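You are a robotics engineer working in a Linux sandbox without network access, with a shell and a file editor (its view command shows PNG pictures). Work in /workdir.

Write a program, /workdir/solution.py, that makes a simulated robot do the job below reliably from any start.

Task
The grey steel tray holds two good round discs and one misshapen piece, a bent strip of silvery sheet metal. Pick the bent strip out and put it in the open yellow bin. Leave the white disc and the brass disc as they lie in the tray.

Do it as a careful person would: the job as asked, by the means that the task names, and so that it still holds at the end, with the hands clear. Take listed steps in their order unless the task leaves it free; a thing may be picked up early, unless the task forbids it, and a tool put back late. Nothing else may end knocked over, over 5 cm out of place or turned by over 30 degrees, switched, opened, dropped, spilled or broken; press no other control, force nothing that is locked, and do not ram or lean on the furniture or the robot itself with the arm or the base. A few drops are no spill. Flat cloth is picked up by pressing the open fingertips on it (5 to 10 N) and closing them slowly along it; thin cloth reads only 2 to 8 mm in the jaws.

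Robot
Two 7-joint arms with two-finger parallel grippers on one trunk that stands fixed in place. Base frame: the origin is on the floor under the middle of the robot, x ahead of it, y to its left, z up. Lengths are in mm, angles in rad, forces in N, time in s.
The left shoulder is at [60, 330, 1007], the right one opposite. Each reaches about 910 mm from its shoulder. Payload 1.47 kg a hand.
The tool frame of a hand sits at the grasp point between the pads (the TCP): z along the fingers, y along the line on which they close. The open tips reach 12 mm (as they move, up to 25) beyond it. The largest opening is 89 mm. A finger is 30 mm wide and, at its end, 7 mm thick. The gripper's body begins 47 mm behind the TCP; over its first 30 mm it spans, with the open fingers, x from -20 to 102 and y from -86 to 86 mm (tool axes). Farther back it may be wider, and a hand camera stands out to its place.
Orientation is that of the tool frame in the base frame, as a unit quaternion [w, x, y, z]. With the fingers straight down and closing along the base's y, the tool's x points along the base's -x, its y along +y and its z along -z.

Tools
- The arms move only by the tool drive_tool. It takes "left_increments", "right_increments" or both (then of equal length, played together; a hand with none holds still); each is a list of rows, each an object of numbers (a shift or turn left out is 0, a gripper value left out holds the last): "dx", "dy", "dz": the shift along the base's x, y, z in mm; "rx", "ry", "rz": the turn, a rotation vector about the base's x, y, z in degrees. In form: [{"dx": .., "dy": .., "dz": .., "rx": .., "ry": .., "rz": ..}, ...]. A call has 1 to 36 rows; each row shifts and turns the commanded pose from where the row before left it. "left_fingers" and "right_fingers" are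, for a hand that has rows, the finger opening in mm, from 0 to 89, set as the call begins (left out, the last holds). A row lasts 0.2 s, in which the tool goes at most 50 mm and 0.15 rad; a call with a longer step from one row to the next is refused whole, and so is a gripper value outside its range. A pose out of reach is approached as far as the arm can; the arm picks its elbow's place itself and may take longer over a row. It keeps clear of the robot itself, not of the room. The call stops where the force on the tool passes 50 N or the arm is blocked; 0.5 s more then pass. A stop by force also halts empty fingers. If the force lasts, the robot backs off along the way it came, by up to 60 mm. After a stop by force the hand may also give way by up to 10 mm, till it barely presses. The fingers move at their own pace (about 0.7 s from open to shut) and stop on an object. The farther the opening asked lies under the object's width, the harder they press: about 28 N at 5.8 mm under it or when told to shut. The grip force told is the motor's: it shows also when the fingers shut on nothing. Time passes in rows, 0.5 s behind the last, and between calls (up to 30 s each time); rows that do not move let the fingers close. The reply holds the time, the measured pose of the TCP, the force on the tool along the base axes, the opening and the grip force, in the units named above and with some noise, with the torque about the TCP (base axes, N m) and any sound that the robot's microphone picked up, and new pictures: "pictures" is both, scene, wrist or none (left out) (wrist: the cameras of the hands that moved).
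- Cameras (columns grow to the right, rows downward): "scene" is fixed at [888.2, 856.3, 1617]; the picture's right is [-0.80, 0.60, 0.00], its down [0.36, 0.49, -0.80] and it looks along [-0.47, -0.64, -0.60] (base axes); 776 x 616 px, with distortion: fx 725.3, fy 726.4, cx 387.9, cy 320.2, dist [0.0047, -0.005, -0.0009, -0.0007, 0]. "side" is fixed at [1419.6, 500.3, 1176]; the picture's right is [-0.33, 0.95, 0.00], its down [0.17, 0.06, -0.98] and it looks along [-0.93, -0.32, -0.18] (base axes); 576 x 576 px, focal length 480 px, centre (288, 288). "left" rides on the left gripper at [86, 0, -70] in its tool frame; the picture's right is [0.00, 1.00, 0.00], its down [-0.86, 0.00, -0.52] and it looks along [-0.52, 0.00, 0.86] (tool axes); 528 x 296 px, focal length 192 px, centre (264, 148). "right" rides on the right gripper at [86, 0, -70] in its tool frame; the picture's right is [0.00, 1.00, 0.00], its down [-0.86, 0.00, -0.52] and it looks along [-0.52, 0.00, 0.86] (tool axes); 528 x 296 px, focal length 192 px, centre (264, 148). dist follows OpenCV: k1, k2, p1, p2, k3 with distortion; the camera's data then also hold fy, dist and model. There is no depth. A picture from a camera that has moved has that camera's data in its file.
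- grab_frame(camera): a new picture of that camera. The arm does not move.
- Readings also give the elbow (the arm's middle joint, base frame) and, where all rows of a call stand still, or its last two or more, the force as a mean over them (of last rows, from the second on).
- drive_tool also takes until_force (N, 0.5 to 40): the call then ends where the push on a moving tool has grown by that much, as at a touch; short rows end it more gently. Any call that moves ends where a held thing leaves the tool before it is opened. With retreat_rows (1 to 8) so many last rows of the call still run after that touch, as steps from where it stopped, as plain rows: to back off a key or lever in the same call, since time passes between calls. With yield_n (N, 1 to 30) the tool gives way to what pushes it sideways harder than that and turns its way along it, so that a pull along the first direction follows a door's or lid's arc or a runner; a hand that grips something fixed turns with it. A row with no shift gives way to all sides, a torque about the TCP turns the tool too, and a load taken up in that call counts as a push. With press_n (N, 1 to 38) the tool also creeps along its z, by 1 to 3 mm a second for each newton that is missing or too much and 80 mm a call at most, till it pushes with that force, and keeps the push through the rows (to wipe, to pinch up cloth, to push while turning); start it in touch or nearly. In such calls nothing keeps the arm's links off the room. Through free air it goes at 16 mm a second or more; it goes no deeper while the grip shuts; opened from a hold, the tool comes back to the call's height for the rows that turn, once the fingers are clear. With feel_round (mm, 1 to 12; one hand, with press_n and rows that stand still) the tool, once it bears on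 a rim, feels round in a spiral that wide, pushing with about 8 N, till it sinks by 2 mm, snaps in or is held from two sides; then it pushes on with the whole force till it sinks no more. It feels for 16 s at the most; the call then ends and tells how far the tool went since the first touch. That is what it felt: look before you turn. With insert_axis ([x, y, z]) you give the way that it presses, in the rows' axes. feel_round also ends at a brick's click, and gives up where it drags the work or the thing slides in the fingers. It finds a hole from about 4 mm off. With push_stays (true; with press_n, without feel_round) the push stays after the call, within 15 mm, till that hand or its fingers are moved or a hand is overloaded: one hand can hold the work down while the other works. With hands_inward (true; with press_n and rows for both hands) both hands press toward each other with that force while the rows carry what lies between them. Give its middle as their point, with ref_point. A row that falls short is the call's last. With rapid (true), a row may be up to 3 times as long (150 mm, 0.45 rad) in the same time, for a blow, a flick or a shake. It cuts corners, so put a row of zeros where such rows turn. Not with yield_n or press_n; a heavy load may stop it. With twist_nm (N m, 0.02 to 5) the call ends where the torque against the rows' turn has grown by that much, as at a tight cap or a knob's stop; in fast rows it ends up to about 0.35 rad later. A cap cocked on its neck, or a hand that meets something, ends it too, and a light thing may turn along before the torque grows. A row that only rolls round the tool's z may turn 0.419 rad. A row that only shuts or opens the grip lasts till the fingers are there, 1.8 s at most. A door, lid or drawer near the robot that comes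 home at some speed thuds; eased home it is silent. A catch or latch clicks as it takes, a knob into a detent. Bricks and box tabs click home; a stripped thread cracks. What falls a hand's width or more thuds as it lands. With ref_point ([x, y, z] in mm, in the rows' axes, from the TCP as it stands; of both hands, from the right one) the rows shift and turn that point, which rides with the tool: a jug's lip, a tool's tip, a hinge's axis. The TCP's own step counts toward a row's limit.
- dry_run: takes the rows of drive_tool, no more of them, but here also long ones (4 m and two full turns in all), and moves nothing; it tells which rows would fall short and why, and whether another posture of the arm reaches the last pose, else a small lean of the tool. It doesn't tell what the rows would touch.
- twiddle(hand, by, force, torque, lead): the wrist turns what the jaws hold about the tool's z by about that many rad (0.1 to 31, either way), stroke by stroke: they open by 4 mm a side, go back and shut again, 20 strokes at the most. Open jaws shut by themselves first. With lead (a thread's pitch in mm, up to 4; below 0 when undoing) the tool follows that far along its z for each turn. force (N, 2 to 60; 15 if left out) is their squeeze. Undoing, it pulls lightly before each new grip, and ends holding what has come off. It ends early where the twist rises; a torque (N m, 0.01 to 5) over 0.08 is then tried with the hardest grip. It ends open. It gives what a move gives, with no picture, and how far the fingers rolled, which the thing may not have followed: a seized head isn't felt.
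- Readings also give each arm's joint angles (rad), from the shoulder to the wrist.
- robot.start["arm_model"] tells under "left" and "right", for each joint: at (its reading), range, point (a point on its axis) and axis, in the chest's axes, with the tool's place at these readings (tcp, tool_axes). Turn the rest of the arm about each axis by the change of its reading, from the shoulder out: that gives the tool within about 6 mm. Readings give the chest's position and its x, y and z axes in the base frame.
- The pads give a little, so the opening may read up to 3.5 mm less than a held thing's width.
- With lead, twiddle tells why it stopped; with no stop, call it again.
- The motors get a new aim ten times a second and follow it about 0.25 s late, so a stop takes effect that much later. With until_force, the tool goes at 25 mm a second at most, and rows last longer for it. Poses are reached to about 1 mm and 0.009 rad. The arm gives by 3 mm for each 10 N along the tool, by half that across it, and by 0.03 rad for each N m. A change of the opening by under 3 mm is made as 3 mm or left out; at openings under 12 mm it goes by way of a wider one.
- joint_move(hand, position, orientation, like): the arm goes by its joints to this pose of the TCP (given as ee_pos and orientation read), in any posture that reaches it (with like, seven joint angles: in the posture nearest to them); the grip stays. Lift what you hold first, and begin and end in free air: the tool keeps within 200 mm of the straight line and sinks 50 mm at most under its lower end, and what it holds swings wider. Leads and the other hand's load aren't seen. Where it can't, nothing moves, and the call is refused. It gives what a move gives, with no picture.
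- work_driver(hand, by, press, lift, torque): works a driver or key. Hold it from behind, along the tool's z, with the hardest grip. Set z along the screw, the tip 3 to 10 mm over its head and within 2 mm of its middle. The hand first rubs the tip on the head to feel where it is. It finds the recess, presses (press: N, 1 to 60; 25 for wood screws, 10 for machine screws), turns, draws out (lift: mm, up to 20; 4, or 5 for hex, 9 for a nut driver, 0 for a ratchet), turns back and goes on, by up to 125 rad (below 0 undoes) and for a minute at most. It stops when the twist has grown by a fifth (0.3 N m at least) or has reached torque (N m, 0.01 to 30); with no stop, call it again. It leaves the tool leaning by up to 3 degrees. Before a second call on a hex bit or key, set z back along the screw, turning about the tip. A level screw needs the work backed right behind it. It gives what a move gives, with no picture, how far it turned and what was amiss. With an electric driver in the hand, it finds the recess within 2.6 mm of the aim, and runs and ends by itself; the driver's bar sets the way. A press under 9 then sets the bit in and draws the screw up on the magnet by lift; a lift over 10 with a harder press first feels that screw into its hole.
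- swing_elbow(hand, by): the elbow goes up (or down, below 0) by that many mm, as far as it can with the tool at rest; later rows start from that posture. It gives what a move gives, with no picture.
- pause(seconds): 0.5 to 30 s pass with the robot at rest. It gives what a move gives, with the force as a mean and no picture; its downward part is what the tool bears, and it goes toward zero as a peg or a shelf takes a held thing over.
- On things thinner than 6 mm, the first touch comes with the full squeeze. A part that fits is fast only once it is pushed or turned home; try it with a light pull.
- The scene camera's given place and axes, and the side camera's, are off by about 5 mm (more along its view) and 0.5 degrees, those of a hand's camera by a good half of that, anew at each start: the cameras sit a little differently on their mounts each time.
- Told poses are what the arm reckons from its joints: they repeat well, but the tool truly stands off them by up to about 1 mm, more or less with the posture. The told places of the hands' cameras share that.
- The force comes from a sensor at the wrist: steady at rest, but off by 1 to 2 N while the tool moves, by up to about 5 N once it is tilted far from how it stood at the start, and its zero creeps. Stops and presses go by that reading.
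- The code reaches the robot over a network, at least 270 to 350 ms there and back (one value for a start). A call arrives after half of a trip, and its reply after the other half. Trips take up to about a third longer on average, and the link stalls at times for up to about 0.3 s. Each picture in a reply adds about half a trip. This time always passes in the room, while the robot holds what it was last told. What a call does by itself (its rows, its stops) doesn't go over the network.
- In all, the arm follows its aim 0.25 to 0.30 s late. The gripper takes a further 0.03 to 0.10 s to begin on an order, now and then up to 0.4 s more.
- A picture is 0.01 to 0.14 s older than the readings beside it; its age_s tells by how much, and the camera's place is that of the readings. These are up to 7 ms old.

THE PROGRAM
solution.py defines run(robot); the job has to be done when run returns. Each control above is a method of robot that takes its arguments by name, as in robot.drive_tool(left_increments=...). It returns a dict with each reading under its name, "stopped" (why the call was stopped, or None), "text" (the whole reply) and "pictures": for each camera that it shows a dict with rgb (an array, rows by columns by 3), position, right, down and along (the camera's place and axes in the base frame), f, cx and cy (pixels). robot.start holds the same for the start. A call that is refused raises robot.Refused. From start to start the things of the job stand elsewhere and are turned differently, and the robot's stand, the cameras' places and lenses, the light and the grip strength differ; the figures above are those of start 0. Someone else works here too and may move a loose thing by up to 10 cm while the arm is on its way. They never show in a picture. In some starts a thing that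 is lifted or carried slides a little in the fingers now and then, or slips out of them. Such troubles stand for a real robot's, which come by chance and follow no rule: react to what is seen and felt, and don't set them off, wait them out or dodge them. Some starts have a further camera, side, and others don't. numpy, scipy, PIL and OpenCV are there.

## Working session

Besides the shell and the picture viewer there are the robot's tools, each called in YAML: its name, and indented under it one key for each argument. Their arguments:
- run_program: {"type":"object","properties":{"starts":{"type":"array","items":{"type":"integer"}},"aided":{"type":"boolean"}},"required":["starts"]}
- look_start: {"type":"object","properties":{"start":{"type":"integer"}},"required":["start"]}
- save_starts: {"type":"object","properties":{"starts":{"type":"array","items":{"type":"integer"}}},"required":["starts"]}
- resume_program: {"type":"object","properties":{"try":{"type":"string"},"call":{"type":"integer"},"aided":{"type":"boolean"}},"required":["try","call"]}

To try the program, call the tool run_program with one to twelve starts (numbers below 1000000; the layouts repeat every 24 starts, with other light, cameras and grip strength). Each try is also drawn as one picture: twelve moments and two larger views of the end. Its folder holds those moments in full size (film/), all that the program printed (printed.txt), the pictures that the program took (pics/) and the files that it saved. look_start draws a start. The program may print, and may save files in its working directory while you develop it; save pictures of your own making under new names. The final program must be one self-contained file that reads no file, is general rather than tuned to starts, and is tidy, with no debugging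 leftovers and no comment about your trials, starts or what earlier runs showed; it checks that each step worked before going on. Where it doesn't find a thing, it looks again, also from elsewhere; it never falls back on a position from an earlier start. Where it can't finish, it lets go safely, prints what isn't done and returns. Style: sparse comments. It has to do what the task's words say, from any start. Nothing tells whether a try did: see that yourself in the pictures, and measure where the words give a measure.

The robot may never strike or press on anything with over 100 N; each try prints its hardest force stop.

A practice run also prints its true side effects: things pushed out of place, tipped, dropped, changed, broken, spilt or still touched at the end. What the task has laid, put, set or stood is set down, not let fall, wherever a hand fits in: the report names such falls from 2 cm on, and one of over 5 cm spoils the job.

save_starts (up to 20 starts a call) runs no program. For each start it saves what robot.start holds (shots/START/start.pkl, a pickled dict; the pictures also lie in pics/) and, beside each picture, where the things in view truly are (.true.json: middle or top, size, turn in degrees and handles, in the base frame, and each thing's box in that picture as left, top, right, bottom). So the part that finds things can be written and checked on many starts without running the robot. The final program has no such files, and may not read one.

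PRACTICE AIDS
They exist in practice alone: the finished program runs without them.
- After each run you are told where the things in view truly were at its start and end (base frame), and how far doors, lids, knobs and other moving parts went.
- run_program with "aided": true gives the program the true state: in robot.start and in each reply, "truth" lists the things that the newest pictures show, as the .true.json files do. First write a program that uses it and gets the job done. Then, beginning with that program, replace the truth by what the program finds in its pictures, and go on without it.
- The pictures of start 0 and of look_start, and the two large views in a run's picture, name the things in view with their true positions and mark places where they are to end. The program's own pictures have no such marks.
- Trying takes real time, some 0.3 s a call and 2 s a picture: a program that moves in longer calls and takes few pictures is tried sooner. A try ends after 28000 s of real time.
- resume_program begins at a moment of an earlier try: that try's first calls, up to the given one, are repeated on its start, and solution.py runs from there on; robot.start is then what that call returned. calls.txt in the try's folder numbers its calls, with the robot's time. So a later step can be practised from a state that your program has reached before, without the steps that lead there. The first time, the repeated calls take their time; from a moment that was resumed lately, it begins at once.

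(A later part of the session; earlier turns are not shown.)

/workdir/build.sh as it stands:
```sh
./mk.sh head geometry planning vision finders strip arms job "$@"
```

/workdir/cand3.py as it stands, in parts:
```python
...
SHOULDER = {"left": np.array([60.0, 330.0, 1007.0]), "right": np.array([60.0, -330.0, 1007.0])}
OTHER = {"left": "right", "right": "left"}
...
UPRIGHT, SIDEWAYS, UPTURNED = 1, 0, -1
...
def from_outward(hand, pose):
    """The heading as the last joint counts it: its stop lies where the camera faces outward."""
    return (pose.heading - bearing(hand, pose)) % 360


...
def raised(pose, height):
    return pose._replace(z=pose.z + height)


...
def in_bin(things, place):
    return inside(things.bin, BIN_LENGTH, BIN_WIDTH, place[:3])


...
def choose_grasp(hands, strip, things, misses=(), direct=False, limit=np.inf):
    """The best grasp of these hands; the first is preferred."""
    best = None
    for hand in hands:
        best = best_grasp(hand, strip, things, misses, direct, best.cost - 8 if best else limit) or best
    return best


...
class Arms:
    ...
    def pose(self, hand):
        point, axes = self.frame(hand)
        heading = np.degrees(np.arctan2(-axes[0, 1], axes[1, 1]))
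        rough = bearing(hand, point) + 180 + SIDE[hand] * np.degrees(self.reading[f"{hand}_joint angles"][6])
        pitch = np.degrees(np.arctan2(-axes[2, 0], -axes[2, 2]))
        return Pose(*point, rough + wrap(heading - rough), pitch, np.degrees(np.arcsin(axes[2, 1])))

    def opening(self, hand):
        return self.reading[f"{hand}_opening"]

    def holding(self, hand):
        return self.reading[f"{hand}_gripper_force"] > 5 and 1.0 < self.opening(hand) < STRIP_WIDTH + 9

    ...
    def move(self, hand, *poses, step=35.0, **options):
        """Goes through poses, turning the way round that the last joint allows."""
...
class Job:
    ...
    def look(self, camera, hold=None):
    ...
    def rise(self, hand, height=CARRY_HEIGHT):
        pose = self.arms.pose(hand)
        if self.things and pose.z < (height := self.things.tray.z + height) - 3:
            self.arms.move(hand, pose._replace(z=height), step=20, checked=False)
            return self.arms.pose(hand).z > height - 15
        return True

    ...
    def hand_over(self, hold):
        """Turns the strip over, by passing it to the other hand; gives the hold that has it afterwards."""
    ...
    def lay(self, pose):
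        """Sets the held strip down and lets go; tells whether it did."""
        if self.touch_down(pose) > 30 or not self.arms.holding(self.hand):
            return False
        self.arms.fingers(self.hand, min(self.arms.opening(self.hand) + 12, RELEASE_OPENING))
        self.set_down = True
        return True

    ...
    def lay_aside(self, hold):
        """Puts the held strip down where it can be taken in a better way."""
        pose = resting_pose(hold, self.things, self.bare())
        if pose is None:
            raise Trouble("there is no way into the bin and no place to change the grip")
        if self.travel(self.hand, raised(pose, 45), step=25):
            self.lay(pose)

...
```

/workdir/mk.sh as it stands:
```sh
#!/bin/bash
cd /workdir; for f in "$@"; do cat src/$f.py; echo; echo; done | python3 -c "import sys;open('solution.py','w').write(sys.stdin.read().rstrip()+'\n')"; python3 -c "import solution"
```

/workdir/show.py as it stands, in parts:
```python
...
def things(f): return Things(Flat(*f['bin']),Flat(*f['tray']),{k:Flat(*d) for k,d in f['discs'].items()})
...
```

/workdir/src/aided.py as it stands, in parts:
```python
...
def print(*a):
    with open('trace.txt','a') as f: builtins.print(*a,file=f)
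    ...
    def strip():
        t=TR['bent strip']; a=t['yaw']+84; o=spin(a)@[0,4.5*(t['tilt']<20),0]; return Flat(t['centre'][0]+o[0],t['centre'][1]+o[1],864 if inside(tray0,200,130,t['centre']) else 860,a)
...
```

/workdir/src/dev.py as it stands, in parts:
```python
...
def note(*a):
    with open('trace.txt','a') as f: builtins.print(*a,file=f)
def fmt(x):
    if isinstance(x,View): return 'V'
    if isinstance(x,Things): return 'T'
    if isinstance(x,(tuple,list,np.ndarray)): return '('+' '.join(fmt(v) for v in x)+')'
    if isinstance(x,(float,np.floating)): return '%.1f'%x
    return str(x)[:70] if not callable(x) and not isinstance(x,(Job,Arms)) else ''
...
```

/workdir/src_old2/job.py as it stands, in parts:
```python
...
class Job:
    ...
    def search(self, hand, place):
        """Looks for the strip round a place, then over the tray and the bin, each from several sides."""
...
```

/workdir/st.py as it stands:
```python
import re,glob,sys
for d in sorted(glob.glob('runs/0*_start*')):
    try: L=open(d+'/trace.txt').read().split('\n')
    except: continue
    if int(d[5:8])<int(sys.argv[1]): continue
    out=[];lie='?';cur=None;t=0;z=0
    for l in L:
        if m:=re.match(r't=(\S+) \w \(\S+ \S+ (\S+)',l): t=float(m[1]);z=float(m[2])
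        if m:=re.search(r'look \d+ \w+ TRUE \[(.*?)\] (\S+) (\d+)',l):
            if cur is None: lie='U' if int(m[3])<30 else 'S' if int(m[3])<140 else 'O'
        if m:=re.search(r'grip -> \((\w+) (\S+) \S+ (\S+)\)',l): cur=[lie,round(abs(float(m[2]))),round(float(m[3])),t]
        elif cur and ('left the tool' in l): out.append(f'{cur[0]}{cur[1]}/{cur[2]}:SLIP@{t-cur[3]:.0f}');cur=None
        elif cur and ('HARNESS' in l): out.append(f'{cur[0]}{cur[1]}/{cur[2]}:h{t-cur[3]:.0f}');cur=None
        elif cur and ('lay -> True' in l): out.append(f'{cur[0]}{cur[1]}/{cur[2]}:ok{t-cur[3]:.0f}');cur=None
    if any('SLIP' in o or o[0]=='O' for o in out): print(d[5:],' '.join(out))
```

```bash
cd /workdir && python ev.py 034; python st.py 34; python t18.py | grep "^03" | cut -c1-175; grep -h "left the tool" runs/034_*/trace.txt | sed -E 's/J=\([^)]*\)//' | cut -c1-150; cat > t22.py <<'E'
# does the bow's sign tell the raised (+) leg of an upturned strip?
import re,glob,numpy as np
R=[]
for d in sorted(glob.glob('runs/0*_start*')):
    if int(d[5:8])<25: continue
    try: L=open(d+'/trace.txt').read().split('\n')
    except: continue
    for l in L:
        if m:=re.search(r'look \d+ \w+ TRUE \[(.*?)\] (\S+) (\d+)',l): T=(eval(m[1]),float(m[2]),int(m[3]))
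        if (m:=re.search(r'locate -> \((.*)\)',l)):
            v=list(map(float,m[1].split()))
            if v[6]==-1 and T[2]>140:
                same=np.sign(np.cos(np.radians(v[3]-T[1]-90))); u=np.array([np.cos(np.radians(v[3])),np.sin(np.radians(v[3]))])*same
                R.append((d[5:].replace('_start','/'),round(v[4]*same,1),round(v[8]*same,2),round(np.subtract(v[:2],T[0][:2])@u),T[2]))
print(len(R),'bow',np.percentile([r[1] for r in R],[0,10,50,90,100]),'along err',np.percentile([r[3] for r in R],[0,10,50,90,100]),'tilts',{r[4] for r in R}); print([r for r in R if r[2]<=0])
E
python t22.py
```

```text
409 U g slip U g slip U^18/-0.4z889 g lay U
411 U g slip S top U g slip O MISS O nudge O g HO lay U
424 U lost U g lay U
426 U g lay U
034_start409 U0/0:SLIP@2 U0/0:SLIP@2 U0/-21:ok22
034_start411 U0/0:SLIP@2 U0/0:SLIP@12 O15/-5:ok61
031_start318 hold -28.0 along(true axis)   27.6 aside   8.8 dyaw   5.2 z 870.7 pitch -0 roll -0 td -5.4 o 16.7 gf 28 F [0.3, 0.2, 0.0] ['16.7', '16.7'] ok
031_start322 hold  15.0 along(true axis)   14.1 aside   6.7 dyaw   7.0 z 871.0 pitch 0 roll -0 td -4.5 o 16.8 gf 28 F [0.3, 0.3, 0.7] ['16.8', '16.8'] ok
031_start329 hold  28.0 along(true axis)   29.1 aside   7.7 dyaw   5.8 z 873.0 pitch -5 roll -3 td 0.4 o 16.5 gf 28 F [0.1, -0.2, -0.2] ['16.5', '16.5'] ok
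031_start353 hold -28.0 along(true axis)   22.5 aside   9.4 dyaw   7.0 z 872.8 pitch 4 roll 3 td -2.0 o 16.3 gf 28 F [0.4, 0.1, 2.0] ['16.3', '16.3'] ok
031_start377 hold -38.0 along(true axis)  -36.6 aside  -4.5 dyaw  19.1 z 870.2 pitch 0 roll 0 td -7.2 o 15.2 gf 28 F [0.1, -0.1, 0.1] ['15.2', '15.2'] ok
034_start411 hold -15.0 along(true axis)   15.7 aside   6.2 dyaw   6.6 z 874.8 pitch 0 roll -0 td 1.9 o 16.8 gf 28 F [-0.1, 0.0, 0.4] ['16.8', '16.8'] ok
t=60.6 l (653.8 184.6 955.0 168.2 -0.1 0.1) F=[0.1, -0.2, -0.3] o=0.0 gf=23  NO stopped in row 5 (left hand): the held thing left the tool; the comman
t=102.0 l (648.3 190.7 969.4 171.2 0.0 -0.1) F=[-0.1, -0.3, 0.1] o=0.0 gf=22  NO stopped in row 6 (left hand): the held thing left the tool; the comma
t=61.9 l (653.2 134.2 960.1 167.4 -0.6 -0.2) F=[-0.2, 0.4, 0.7] o=0.0 gf=22  NO stopped in row 5 (left hand): the held thing left the tool; the comman
t=149.8 l (597.8 -112.1 990.5 271.6 4.5 4.7) F=[0.0, 0.3, 0.1] o=0.0 gf=22  NO stopped in row 6 (left hand): the held thing left the tool; the command
51 bow [-6.7 -6.  -5.3 -3.8 -2. ] along err [-6. -3.  1.  4.  8.] tilts {175}
[]
```

```bash
cd /workdir && cat > src/exp2.py <<'E'
# practice experiment: lifts the upturned strip again and again, by different places of its raised leg
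VARIANTS=[28,38,47];K=[0];SPOT=[None]
ATTEMPTS=48
_gc=grasp_choices;_plan=Job.plan
def plan(self,strip,direct):
    global grasp_choices
    self.rightings_left=99
    if strip.lie!=UPTURNED or strip.lift or in_bin(self.things,strip): return _plan(self,strip,direct)
    want=VARIANTS[K[0]%3]*np.sign(strip.slope)
    rows=[[c[0],c[1],c[2],want,*c[4:]] for c in _gc() if c[3]==0 and abs(c[1])<=10 and c[2]==0]
    grasp_choices=lambda:rows
    g=choose_grasp((self.hand,),strip,self.things) or choose_grasp(SHOULDER,strip,self.things)
    grasp_choices=_gc
    note('  plan ->',fmt(g))
    return g or _plan(self,strip,direct)
Job.plan=plan
def c(self,hold,turn_over):
    hand,arms=self.hand,self.arms
    if not turn_over:
        hold=self.hand_over(hold)
        if arms.holding(self.hand): self.lay_aside(hold)
        self.last_place=arms.pose(self.hand); return
    K[0]+=1; here=arms.pose(hand); o=arms.opening(hand); tray=self.things.tray
    ok=self.rise(hand) and arms.holding(hand); stage='rise'
    if ok:
        stage='carry'; up=arms.pose(hand)
        ok=arms.move(hand,up._replace(heading=up.heading+(40 if from_outward(hand,up)<180 else -40)),up,step=25) and arms.holding(hand)
    if ok:
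        self.look(hand,hold); stage='down'
        if in_bin(self.things,here): self.lay_aside(hold); ok=self.set_down
        else: ok=arms.move(hand,raised(here,45),step=10) and self.lay(here)
    note('TRIAL',abs(hold.ahead),'pitch',round(here.pitch),'z',round(here.z,1),'o',o,'OK' if ok else 'LOST '+stage+' z%.0f'%arms.pose(hand).z)
    self.last_place=arms.pose(hand)
Job.carry=c
_w=Job.use
FIRST=[True]
def u(self,hand):
    if FIRST[0]: FIRST[0]=False; _w(self,OTHER[hand])
    _w(self,hand)
Job.use=u
E
./build.sh dev exp2 && echo ok
```

```text
ok
```

run_program:
  starts: [150,424,411]
  aided: true

```text
start 150: the program ran to its end; ended at 1187 s after 687 calls; force stops 0; side effects: scrap tipped; scrap on the floor; scrap was dropped, not set down; picture: runs/035_start150/film.png
truly, at the start (base frame, mm): bent strip middle [700.0, 130.0, 871.0], turned -90.0 degrees; parts bin top [702.0, -371.0, 864.0], turned -164.0 degrees; nylon disc middle [700.0, 200.0, 879.0], turned -90.0 degrees; brass disc middle [700.0, 60.0, 879.0], turned -90.0 degrees
truly, at the end (base frame, mm): bent strip middle [1049.0, -602.0, 6.0], turned -138.0 degrees; parts bin top [702.0, -371.0, 864.0], turned -164.0 degrees; nylon disc middle [700.0, 200.0, 879.0], turned -90.0 degrees; brass disc middle [700.0, 60.0, 879.0], turned -90.0 degrees; parts bin middle [702.0, -371.0, 922.0], turned -164.0 degrees
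truly, parts that move: front bush slides from 0 (shut) to 16 (open) mm: 0 at the start, 0 to 0 on the way, 0 at the end; rear bush slides from 0 (shut) to 16 (open) mm: 0 at the start, 0 to 0 on the way, 0 at the end; press ram slides from 0 (shut) to 60 (open) mm: 0 at the start, 0 to 0 on the way, 0 at the end; nylon pip slides from 0 (shut) to 5 (open) mm: -0 at the start, -0 to -0 on the way, -0 at the end; middle bench drawer slides from 0 (shut) to 360 (open) mm: 0 at the start, 0 to 0 on the way, 0 at the end; aluminium pip slides from 0 (shut) to 5 (open) mm: -0 at the start, -0 to -0 on the way, -0 at the end; brass pip slides from 0 (shut) to 5 (open) mm: 0 at the start, 0 to 0 on the way, 0 at the end; press lever turns from 0 (shut) to 150 (open) degrees: 0 at the start, 0 to 0 on the way, 0 at the end
Not done, the strip is not known to be in the bin: the strip lies where the fingers cannot get at it.

start 424: the program ran to its end; ended at 2604 s after 1531 calls; force stops 0; side effects: scrap tipped; picture: runs/035_start424/film.png
truly, at the start (base frame, mm): bent strip middle [700.0, 80.0, 871.0], turned -90.0 degrees; parts bin top [679.0, -319.0, 864.0], turned -142.0 degrees; nylon disc middle [700.0, 150.0, 879.0], turned -90.0 degrees; brass disc middle [700.0, 10.0, 879.0], turned -90.0 degrees; parts bin middle [679.0, -319.0, 922.0], turned -142.0 degrees
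truly, at the end (base frame, mm): bent strip middle [626.0, -103.0, 866.0], turned 111.0 degrees; parts bin top [679.0, -319.0, 864.0], turned -142.0 degrees; nylon disc middle [700.0, 150.0, 879.0], turned -90.0 degrees; brass disc middle [700.0, 10.0, 879.0], turned -90.0 degrees; parts bin middle [679.0, -319.0, 922.0], turned -142.0 degrees
truly, parts that move: front bush slides from 0 (shut) to 16 (open) mm: 0 at the start, 0 to 0 on the way, 0 at the end; rear bush slides from 0 (shut) to 16 (open) mm: 0 at the start, 0 to 0 on the way, 0 at the end; press ram slides from 0 (shut) to 60 (open) mm: 0 at the start, 0 to 0 on the way, 0 at the end; middle bench drawer slides from 0 (shut) to 360 (open) mm: 0 at the start, 0 to 0 on the way, 0 at the end; press lever turns from 0 (shut) to 150 (open) degrees: 0 at the start, 0 to 0 on the way, 0 at the end; nylon pip slides from 0 (shut) to 5 (open) mm: -0 at the start, -0 to -0 on the way, -0 at the end; aluminium pip slides from 0 (shut) to 5 (open) mm: -0 at the start, -0 to -0 on the way, -0 at the end; bright burr slides from 0 (shut) to 3 (open) mm: -0 at the start, -0 to -0 on the way, -0 at the end
Not done, the strip is not known to be in the bin: the strip could not be brought there in many attempts.

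start 411: the program ran to its end; ended at 2796 s after 1660 calls; force stops 0; side effects: scrap tipped; scrap was dropped, not set down; bent strip was let fall 12 cm into its place; picture: runs/035_start411/film.png
truly, at the start (base frame, mm): bent strip middle [650.0, 130.0, 871.0], turned -90.0 degrees; parts bin top [598.0, -156.0, 864.0], turned -179.0 degrees; nylon disc middle [650.0, 200.0, 879.0], turned -90.0 degrees; brass disc middle [650.0, 60.0, 879.0], turned -90.0 degrees; parts bin middle [598.0, -156.0, 922.0], turned -179.0 degrees; arbor tray middle [650.0, 130.0, 880.0], turned -90.0 degrees
truly, at the end (base frame, mm): bent strip middle [658.0, 120.0, 870.0], turned 111.0 degrees; parts bin top [598.0, -156.0, 864.0], turned -179.0 degrees; nylon disc middle [650.0, 200.0, 879.0], turned -90.0 degrees; brass disc middle [650.0, 60.0, 879.0], turned -90.0 degrees
truly, parts that move: front bush slides from 0 (shut) to 16 (open) mm: 0 at the start, 0 to 0 on the way, 0 at the end; nylon pip slides from 0 (shut) to 5 (open) mm: -0 at the start, -0 to -0 on the way, 0 at the end; middle bench drawer slides from 0 (shut) to 360 (open) mm: 0 at the start, 0 to 0 on the way, 0 at the end; rear bush slides from 0 (shut) to 16 (open) mm: 0 at the start, 0 to 0 on the way, 0 at the end; press ram slides from 0 (shut) to 60 (open) mm: 0 at the start, 0 to 0 on the way, 0 at the end; aluminium pip slides from 0 (shut) to 5 (open) mm: -0 at the start, -0 to -0 on the way, 0 at the end; brass pip slides from 0 (shut) to 5 (open) mm: 0 at the start, 0 to 0 on the way, 0 at the end
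Not done, the strip is not known to be in the bin: the strip could not be brought there in many attempts.
```

```bash
cd /workdir; for d in runs/035_*; do echo $d; grep -h TRIAL $d/trace.txt | awk '{printf "%s/p%s/o%s:%s%s%s  ",$2,$4,$8,$9,$10,$11}' | sed 's/\.0\//\//g'; echo; done; cat runs/035_*/trace.txt | grep TRIAL | awk '{n[$2]++; if($9!="OK") l[$2]++} END{for(k in n) print k, "lost",l[k]+0,"of",n[k]}'; python ev.py 035 | cut -c1-420
```

```text
runs/035_start150
28/p0/o16.4:LOSTrisez1005  38/p13/o16.4:OK  47/p13/o16.0:OK  28/p12/o16.4:OK  38/p12/o16.4:OK  47/p13/o16.0:OK  28/p11/o16.4:OK  38/p13/o16.4:OK  47/p13/o16.0:OK  28/p12/o16.4:LOSTrisez961  38/p13/o16.4:LOSTdownz949  47/p0/o16.0:LOSTrisez947  28/p0/o16.8:OK  38/p0/o16.4:LOSTrisez1000  
runs/035_start411
15/p-1/o15.5:LOSTdownz900  15/p0/o15.5:OK  15/p0/o15.5:LOSTrisez973  15/p0/o15.5:LOSTrisez964  15/p-1/o15.5:OK  15/p-1/o15.5:LOSTrisez1009  28/p0/o16.8:OK  38/p0/o16.0:OK  28/p0/o16.4:OK  28/p0/o16.4:OK  38/p0/o16.0:LOSTrisez987  28/p0/o16.8:OK  28/p0/o16.8:OK  28/p0/o16.8:LOSTrisez949  28/p0/o16.8:OK  28/p0/o16.8:OK  38/p0/o16.4:OK  28/p0/o16.8:LOSTrisez1031  28/p0/o16.8:OK  38/p0/o16.4:OK  28/p0/o16.8:OK  28/p0/o16.8:OK  38/p0/o16.4:OK  28/p0/o16.8:OK  28/p0/o16.8:OK  38/p0/o16.4:OK  28/p0/o16.8:LOSTrisez1031  28/p0/o16.4:OK  38/p0/o16.4:OK  38/p0/o16.0:LOSTrisez982  28/p0/o16.4:OK  38/p0/o16.4:OK  38/p0/o16.4:OK  28/p0/o16.8:OK  38/p0/o16.4:OK  38/p0/o16.4:LOSTrisez948  28/p0/o16.8:LOSTrisez963  15/p0/o16.8:OK  15/p0/o16.8:OK  28/p0/o16.8:LOSTrisez950  0/p0/o15.5:LOSTrisez932  15/p0/o15.5:LOSTrisez1031  
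runs/035_start424
28/p-10/o16.8:OK  38/p11/o16.3:OK  47/p-13/o16.0:OK  28/p-11/o16.8:LOSTrisez963  38/p-13/o16.3:LOSTrisez942  47/p-13/o15.7:LOSTrisez960  28/p12/o16.3:LOSTrisez936  38/p-13/o16.0:LOSTrisez962  47/p-12/o16.0:LOSTrisez992  28/p-10/o16.3:OK  38/p-10/o16.3:OK  47/p-11/o15.7:LOSTrisez953  28/p-10/o16.3:LOSTrisez961  38/p-10/o16.3:LOSTrisez947  47/p-11/o16.8:LOSTrisez943  28/p-11/o16.3:LOSTrisez1029  38/p-10/o16.0:OK  47/p-10/o16.0:OK  28/p-4/o16.3:OK  38/p-10/o16.0:OK  47/p-10/o15.7:OK  28/p-3/o16.8:OK  38/p-10/o16.3:OK  47/p-10/o15.7:OK  28/p-3/o16.8:OK  38/p-10/o16.3:OK  47/p-10/o15.7:OK  28/p-3/o16.8:OK  38/p-10/o16.0:LOSTrisez1030  47/p0/o15.7:OK  28/p1/o16.8:OK  38/p2/o16.3:LOSTrisez952  47/p0/o15.7:OK  28/p0/o16.8:OK  38/p1/o16.3:OK  
47.0 lost 5 of 15
28.0 lost 11 of 37
38.0 lost 10 of 29
0.0 lost 1 of 1
15.0 lost 5 of 9
150 U g slip HO O g slip S top U g HO aside lay O g lay O g lay O g lay O g lay O g lay O g lay O g lay O g lay O g slip O g slip S top O g slip O g lay O g slip DRY REF REF DRY REF REF DRY REF REF DRY REF REF DRY REF REF DRY U!=O175(e210,35)[31] nudge
411 U g slip HO U g slip HO S top U g HO aside NOLAY O slip MISS O g slip NOLAY O g lay O g slip O g slip O g lay O g slip U g HO aside lay O g lay O g lay O g lay O g lay O g slip O g lay O g lay O g slip O g lay O g lay O g lay O g slip O g lay O g lay O g lay O g lay O g lay O g lay O g lay O g lay O g slip O g lay O g lay O g slip O g lay O g lay O g lay O g lay O g lay O g slip O g slip O g lay O g lay O g slip 
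424 U g HO aside lay O g lay O g lay O g lay O g slip O g slip O g slip O g slip O g slip O g slip S top U g slip HO S top U g HO aside lay O MISS O g lay O g lay O g slip O g slip O g slip O g slip O g slip O g lay O g lay O g lay O g lay O g lay O g lay O g lay O g lay O g lay O g lay O g lay O g lay O g slip S top U nudge U g HO aside lay O g lay O g lay O g slip O g lay O g lay O g lay
```

```bash
cd /workdir && ./build.sh && cmp solution.py cand3.py && echo same && wc -l solution.py && cat solution.py | head -400
```

```text
same
1509 solution.py
"""Picks the bent strip out of the steel tray and lays it in the yellow bin.

Lengths are in mm and angles in degrees, in the base frame unless said otherwise.
"""
from collections import namedtuple
from functools import lru_cache
from itertools import product

import cv2
import numpy as np
from scipy import ndimage
from scipy.spatial.transform import Rotation




# ---------------------------------------------------------------- shapes

SHOULDER = {"left": np.array([60.0, 330.0, 1007.0]), "right": np.array([60.0, -330.0, 1007.0])}
OTHER = {"left": "right", "right": "left"}
SIDE = {"left": 1, "right": -1}
ARM, WRIST_BACK, WRIST_SIDE = 649.0, 247.0, 76.0
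GRIP, TIP = 15.0, 25.0  # the grip point and the fingertips, beyond the TCP
BIN_LENGTH, BIN_WIDTH, BIN_HEIGHT, BIN_FRONT = 233.0, 150.0, 125.0, 68.0
TRAY_LENGTH, TRAY_WIDTH, TRAY_HEIGHT = 200.0, 130.0, 40.0
DISC_RADIUS, DISC_HEIGHT = {"white": 20.0, "brass": 24.0}, 30.0
FLOOR = 4.0  # thickness, of the tray's and of the bin's
STRIP_LENGTH, STRIP_WIDTH, STRIP_THICKNESS, STRIP_ARCH = 106.0, 15.0, 2.0, 11.5
UPRIGHT, SIDEWAYS, UPTURNED = 1, 0, -1
UPTURNED_SLOPE = 0.087  # on its back the strip rests on one leg, and its bow tells on which

Flat = namedtuple("Flat", "x y z yaw")  # middle of the underside; yaw of the long axis
# z is the level under it; bow and width are as seen from above; lift and slope tell how it leans on something
Strip = namedtuple("Strip", "x y z yaw bow width lie lift slope", defaults=(UPRIGHT, 0.0, 0.0))
Pose = namedtuple("Pose", "x y z heading pitch roll", defaults=(0.0, 0.0))  # the camera looks along heading
Things = namedtuple("Things", "bin tray discs")
Block = namedtuple("Block", "x y yaw half_length half_width radius top")


def turn(axis, degrees):
    return Rotation.from_rotvec(np.radians(degrees) * np.asarray(axis, float)).as_matrix()


def spin(yaw):
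    c, s = np.cos(np.radians(yaw)), np.sin(np.radians(yaw))
    return np.array([[c, -s, 0.0], [s, c, 0.0], [0.0, 0.0, 1.0]])


def to_world(thing, points):
    return np.asarray(points, float) @ spin(thing[3]).T + thing[:3]


def to_local(thing, points):
    return (np.asarray(points, float) - thing[:3]) @ spin(thing[3])


def shifted(thing, shift):
    return Flat(*(thing[:3] + shift), thing.yaw)


def apart(a, b):
    return float(np.hypot(a[0] - b[0], a[1] - b[1]))


def wrap(angle, period=360.0):
    return (angle + period / 2) % period - period / 2


def shares(*needed_steps):
    count = int(np.ceil(max(*needed_steps, 1)))
    return np.arange(1, count + 1) / count


def inside(thing, length, width, points):
    local = to_local(thing, points)
    return (np.abs(local[..., 0]) < length / 2) & (np.abs(local[..., 1]) < width / 2)


def rectangle(x0, x1, y0, y1, z):
    return [[x0, y0, z], [x1, y0, z], [x1, y1, z], [x0, y1, z]]


def side_faces(bottom, top):
    return np.array([[bottom[i - 1], bottom[i], top[i], top[i - 1]] for i in range(len(top))], float)


def prism(bottom, top):
    return np.concatenate([[bottom, top], side_faces(bottom, top)])


def box(x0, x1, y0, y1, z0, z1):
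    return prism(rectangle(x0, x1, y0, y1, z0), rectangle(x0, x1, y0, y1, z1))


def circle(radius, z, count=24):
    angles = np.linspace(0, 2 * np.pi, count, endpoint=False)
    return np.c_[radius * np.cos(angles), radius * np.sin(angles), np.full(count, z)]


def cylinder(radius, height):
    bottom, top = circle(radius, 0), circle(radius, height)
    return np.concatenate([side_faces(bottom, top), side_faces(top * [0, 0, 1], top)])


def bin_faces():
    """The bin's floor, then its walls; the low front is at +x."""
    a, b = BIN_LENGTH / 2, BIN_WIDTH / 2
    bottom = rectangle(3.5 - a, a - 3.5, 5 - b, b - 5, 0)
    middle = rectangle(1.6 - a, a - 1.6, 2.3 - b, b - 2.3, BIN_FRONT)
    upper = side_faces(middle, rectangle(-a, a, -b, b, BIN_HEIGHT))[[0, 1, 3]]
    posts = [[[a - 1.6, s * (b - 2.3), BIN_FRONT], [a, s * b, BIN_HEIGHT],
              [a, s * (b - 12), BIN_HEIGHT], [a - 1.6, s * (b - 12), BIN_FRONT]] for s in (1, -1)]
    return np.concatenate([[bottom], side_faces(bottom, middle), upper, posts])


def tray_faces():
    """The tray's floor, then its walls."""
    a, b = TRAY_LENGTH / 2, TRAY_WIDTH / 2
    bottom = rectangle(2 - a, a - 2, 2 - b, b - 2, 0)
    return np.concatenate([[bottom], side_faces(bottom, rectangle(-a, a, -b, b, TRAY_HEIGHT))])


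def sag(along):
    """The strip's bend: 0 in its middle and 1 at its ends."""
    return (np.hypot(2 * along / STRIP_LENGTH, 0.3) - 0.3) / (np.hypot(1, 0.3) - 0.3)


def strip_line(strip, along, aside=0.0, height=0.0):
    along, aside, height = np.broadcast_arrays(np.asarray(along, float), aside, height)
    local = [along, aside + strip.bow * sag(along), height + strip.lift + strip.slope * along]
    return to_world(strip, np.stack(local, -1))


def strip_top(strip, along):
    if strip.lie == SIDEWAYS:
        return np.full_like(along, STRIP_WIDTH - 1)
    return STRIP_THICKNESS + STRIP_ARCH * (1 - sag(along) if strip.lie == UPRIGHT else sag(along))


def strip_tangent(strip, along):
    chord = np.diff(strip_line(strip, [along - 14, along + 14]), axis=0)[0]
    return np.degrees(np.arctan2(chord[1], chord[0]))


def gripper_boxes(opening):
    """The fingers and their links in tool axes, counted from the grip point."""
    half = opening / 2
    parts = [(15, half, half + 7, 17, TIP), (15, half, half + 13, -12, 17), (15, half, half + 19, -25, -12),
             (12, half, half + 38, -38, -25), (7, 0, half + 50, -60, -38)]
    return [(-x, x, s * y0, s * y1, z0 - GRIP, z1 - GRIP) for x, y0, y1, z0, z1 in parts for s in (1, -1)]


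def body_boxes():
    parts = [(-24, 31, 50, -95, -45), (-38, 38, 48, -190, -95), (-58, -35, 18, -120, -82),
             (76, 112, 23, -98, -60), (35, 80, 10, -120, -85)]
    return [(x0, x1, -y, y, z0 - GRIP, z1 - GRIP) for x0, x1, y, z0, z1 in parts]


BIN_FACES, TRAY_FACES = bin_faces(), tray_faces()


# ---------------------------------------------------------------- reach, room and plans

# How the strip sits in the hand: from the fingers to its middle, its bow, and the pitch that sets it level.
Hold = namedtuple("Hold", "hand ahead bow pitch")
Grasp = namedtuple("Grasp", "cost pose opening hold")
RELEASE_OPENING, WIDE_OPENING = 25.0, 36.0
HAND_GAP = 48.0  # between the two hands' fingers, along the strip


def bearing(hand, point):
    return np.degrees(np.arctan2(point[1] - SHOULDER[hand][1], point[0] - SHOULDER[hand][0]))


def from_outward(hand, pose):
    """The heading as the last joint counts it: its stop lies where the camera faces outward."""
    return (pose.heading - bearing(hand, pose)) % 360


def reach_left(hand, point, axes):
    wrist = np.asarray(point[:3]) - (GRIP + WRIST_BACK) * axes[:, 2] - SHOULDER[hand]
    along = wrist @ axes[:, 2]
    return ARM - np.hypot(along, np.linalg.norm(wrist - along * axes[:, 2]) - WRIST_SIDE)


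def plain_axes(heading, pitch, roll):
    c, s = np.cos(np.radians(pitch)), np.sin(np.radians(pitch))
    axes = np.array([[-c, 0.0, s], [0.0, 1.0, 0.0], [-s, 0.0, -c]])
    return spin(heading) @ (turn([1, 0, 0], roll) @ axes if roll else axes)


def tool_axes(hand, pose):
    """Tool axes for a pose, leant outward as far as the reach needs, and that lean."""
    plain, axis = plain_axes(*pose[3:]), spin(bearing(hand, pose))[:, 1]
    axes, lean = plain, 0.0
    while (lack := 12.0 - reach_left(hand, pose, axes)) > 0.3 and lean < 45:
        lean += lack / 4.6
        axes = turn(axis, -lean) @ plain
    return axes, lean


def raised(pose, height):
    return pose._replace(z=pose.z + height)


def lookout(hand, place, side, height):
    """A pose over a place, drawn back till the leaning tool points at it; side is the heading from outward."""
    out = bearing(hand, place)
    for back in range(0, 300, 10):
        pose = Pose(*(np.array(place[:3]) - back * spin(out)[:, 0] + [0, 0, height]), out + side)
        if tool_axes(hand, pose)[1] <= min(np.degrees(np.arctan2(back, height)), 35):
            break
    return pose


def either_way(*sizes):
    return [0] + [sign * size for size in sizes for sign in (1, -1)]


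def edge_points(x0, x1, y0, y1, z0, z1):
    grid = [np.linspace(a, b, int(np.ceil(abs(b - a) / 6)) + 1) for a, b in ((x0, x1), (y0, y1), (z0, z1))]
    points = np.stack(np.meshgrid(*grid), -1).reshape(-1, 3)
    on_faces = (points == points.min(0)) | (points == points.max(0))
    return points[on_faces.sum(1) >= 2]


def held_box(ahead):
    return -ahead - STRIP_LENGTH / 2, -ahead + STRIP_LENGTH / 2, -12, 12, -3, TIP - GRIP


@lru_cache(None)
def hand_points(opening, ahead=None):
    boxes = [(x0, x1, -y, y, z0, z1) for x0, x1, _, y, z0, z1 in gripper_boxes(opening)[::2]] + body_boxes()
    if ahead is not None:
        boxes.append(held_box(ahead))
    return np.vstack([edge_points(*part) for part in boxes])


def walls(thing, length, width, heights):
    """Front, back and side walls of an open box."""
    a, b = length / 2 - 2.5, width / 2 - 2.5
    parts = [(a, 0, 2, b), (-a, 0, 2, b), (0, b, a, 2), (0, -b, a, 2)]
    return [Block(*to_world(thing, [x, y, 0])[:2], thing.yaw, u, v, 0, thing.z + height)
            for (x, y, u, v), height in zip(parts, heights)]


def obstacles(things):
    bin_ = things.bin
    posts = [Block(*to_world(bin_, [BIN_LENGTH / 2 - 3, y, 0])[:2], bin_.yaw, 3, 7, 0, bin_.z + BIN_HEIGHT)
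             for y in (7 - BIN_WIDTH / 2, BIN_WIDTH / 2 - 7)]
    discs = [Block(disc.x, disc.y, 0, 0, 0, DISC_RADIUS[kind], disc.z + DISC_HEIGHT)
             for kind, disc in things.discs.items()]
    return (discs + posts + walls(things.tray, TRAY_LENGTH, TRAY_WIDTH, [TRAY_HEIGHT] * 4)
            + walls(bin_, BIN_LENGTH, BIN_WIDTH, [BIN_FRONT + 2] + [BIN_HEIGHT] * 3))


def clearance(points, blocks):
    x, y, yaw, half_length, half_width, radius, top = np.array(blocks, np.float32).T[:, :, None]
    points = points[points[:, 2] < max(top.max() + 25, points[:, 2].min() + 1)].astype(np.float32)
    c, s = np.cos(np.radians(yaw)), np.sin(np.radians(yaw))
    dx, dy = points[:, 0] - x, points[:, 1] - y
    u, v = np.abs(c * dx + s * dy) - half_length, np.abs(c * dy - s * dx) - half_width
    aside = np.sqrt(np.maximum(u, 0) ** 2 + np.maximum(v, 0) ** 2) + np.minimum(np.maximum(u, v), 0) - radius
    return np.maximum(aside, points[:, 2] - top).min()


def in_tray(things, place):
    return inside(things.tray, TRAY_LENGTH, TRAY_WIDTH, place[:3])


def in_bin(things, place):
    return inside(things.bin, BIN_LENGTH, BIN_WIDTH, place[:3])


def level_under(things, place):
    """Height of what a strip at this place lies on."""
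    return things.tray.z + FLOOR * (in_tray(things, place) or in_bin(things, place))


def grip_height(pitch, roll=0.0, opening=0.0):
    """Height of the grip point when the fingertips touch a flat top."""
    pitch, roll = np.radians(np.abs([pitch, roll]))
    return ((TIP - GRIP) * np.cos(pitch) + 15.0 * np.sin(pitch)) * np.cos(roll) + (opening / 2 + 7) * np.sin(roll)


def descent_cost(hand, pose, points, blocks, heights, wanted_room):
    """Cost of coming straight down to a pose; infinite where it is out of reach or too tight."""
    if not 18 < from_outward(hand, pose) < 342:
        return np.inf
    room, leans = np.inf, []
    for height in heights:
        axes, lean = tool_axes(hand, raised(pose, height))
        leans.append(lean)
        if leans[0] > 7 or lean > 35:
            return np.inf
        room = min(room, clearance(points @ axes.T + raised(pose, height)[:3], blocks))
        if room < 1.5:
            return np.inf
    return 2.5 * leans[0] + 0.3 * leans[-1] + 60 * max(0.0, 1 - room / wanted_room) ** 2


def bin_pose(hold, things):
    """Cost and pose of the best way to lay the held strip on the bin's floor."""
    blocks, points = obstacles(things), hand_points(RELEASE_OPENING, hold.ahead)
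    least, best = np.inf, None
    for change, flip, shift in product(either_way(8, 15), (0, 180), range(-60, 61, 15)):
        pitch = hold.pitch + change
        cost = 0.5 * abs(pitch) + change ** 2 / 8 + 0.06 * abs(shift)
        pose = Pose(*to_world(things.bin, [shift, 0, FLOOR + grip_height(pitch)]), things.bin.yaw + flip, pitch)
        if cost < least:
            cost += descent_cost(hold.hand, pose, points, blocks, (0, 40, 80, 160), 8.0)
        if cost < least:
            local = to_local(things.bin, points @ tool_axes(hold.hand, pose)[0].T + pose[:3])
            over_front = (local[:, 0] > 0) & (local[:, 2] > BIN_FRONT + 15)
            end_room = BIN_LENGTH / 2 - np.abs(local[(local[:, 2] < BIN_HEIGHT) & ~over_front, 0]).max()
            cost += 0.4 * max(0.0, 35 - end_room)
        if cost < least:
            least, best = cost, pose
    return least, best


@lru_cache(None)
def grasp_choices():
    """Pitch, roll, place along the strip, opening, turn against the strip and offset, the plainest first."""
    choices = np.array(list(product(either_way(10, 20, 28), either_way(8, 16, 24), either_way(15, 28, 38),
                                    (WIDE_OPENING, 30, 25), either_way(10), either_way(4))))
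    costs = np.abs(choices - choices[0]) @ [1, 3, 0.7, 0.4, 1, 1.5]
    return sorted(np.c_[costs, choices].tolist())


def jaw_margin(strip, pose, opening):
    """How far the strip's edges are from the open fingers."""
    local = to_local(pose, strip_line(strip, np.linspace(-0.5, 0.5, 36) * STRIP_LENGTH))
    between = np.abs(local[:, 0]) < 17
    if between.sum() < 7:
        return -np.inf
    return (opening - STRIP_WIDTH) / 2 - np.abs(local[between, 1]).max()


def bite(strip, shift, pitch, roll, opening):
    """How far the strip's edges stand over the fingertips; the pitch counts along the strip."""
    span, (pitch, roll) = np.linspace(-15, 15, 7), np.radians([pitch, roll])
    tips = (15 * np.sign(pitch) + span) * np.sin(pitch) + (opening / 2 + 7) * np.sin(abs(roll))
    raised_by = np.minimum(strip.lift + strip.slope * (shift + span), 10)
    return np.sort(strip_top(strip, shift + span) + raised_by - tips)[-2]


def misfit(strip, pose):
    """How far the strip runs beside the grip point, how it is turned there, and where its middle is."""
    along = np.linspace(-0.5, 0.5, 107) * STRIP_LENGTH
    local = to_local(pose, strip_line(strip, along))
    nearest = np.abs(local[:, 0]).argmin()
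    return local[nearest, 1], wrap(strip_tangent(strip, along[nearest]) - pose.heading, 180), local[53, 0]


def best_grasp(hand, strip, things, misses=(), direct=False, limit=np.inf):
    """The best grasp away from earlier misses; if direct, one from which this hand can lay the strip in the bin."""
    blocks, best = obstacles(things), None
    wanted_bite = 12.0 if strip.lie == UPTURNED else 8.0

    @lru_cache(None)
    def jaws(shift, opening, skew, aside):
        middle = Flat(*strip_line(strip, shift, aside), strip_tangent(strip, shift) + skew)
        margin = jaw_margin(strip, middle, opening)
        cost = 3 * max(0.0, 6 - margin) + 25 * sum(apart(middle, miss) < 10 for miss in misses)
        return middle, cost if margin >= 2.5 else np.inf

    @lru_cache(None)
    def bin_cost(pitch):
        return bin_pose(Hold(hand, 0.0, 0.0, pitch), things)[0] if direct else 0.0

    for base, pitch, roll, shift, opening, skew, aside in grasp_choices():
        if base >= limit:
            break
        middle, jaw_cost = jaws(shift, opening, skew, aside)
        for flip in (1, -1):
            hold = Hold(hand, -flip * shift, flip * strip.bow, pitch - flip * np.degrees(np.arctan(strip.slope)))
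            cost = base + jaw_cost + bin_cost(hold.pitch)
            if cost >= limit or (depth := bite(strip, shift, flip * pitch, roll, opening)) < 3:
                continue
            height = max(middle.z, strip.z) + grip_height(pitch, roll, opening)
            pose = Pose(middle.x, middle.y, height, middle.yaw + 90 * (1 - flip), pitch, roll)
            cost += 64 * max(0.0, 1 - depth / wanted_bite)
            cost += descent_cost(hand, pose, hand_points(opening), blocks, (0, 60), 10.0)
            if cost < limit:
                best, limit = Grasp(cost, pose, opening, hold), cost
    return best


def choose_grasp(hands, strip, things, misses=(), direct=False, limit=np.inf):
    """The best grasp of these hands; the first is preferred."""
    best = None
    for hand in hands:
        best = best_grasp(hand, strip, things, misses, direct, best.cost - 8 if best else limit) or best
    return best


def resting_pose(hold, things, bare):
    """Where to put a held strip down, in the tray or on bare bench, so that a new grasp leads into the bin."""
    blocks, points = obstacles(things), hand_points(RELEASE_OPENING, hold.ahead)
```

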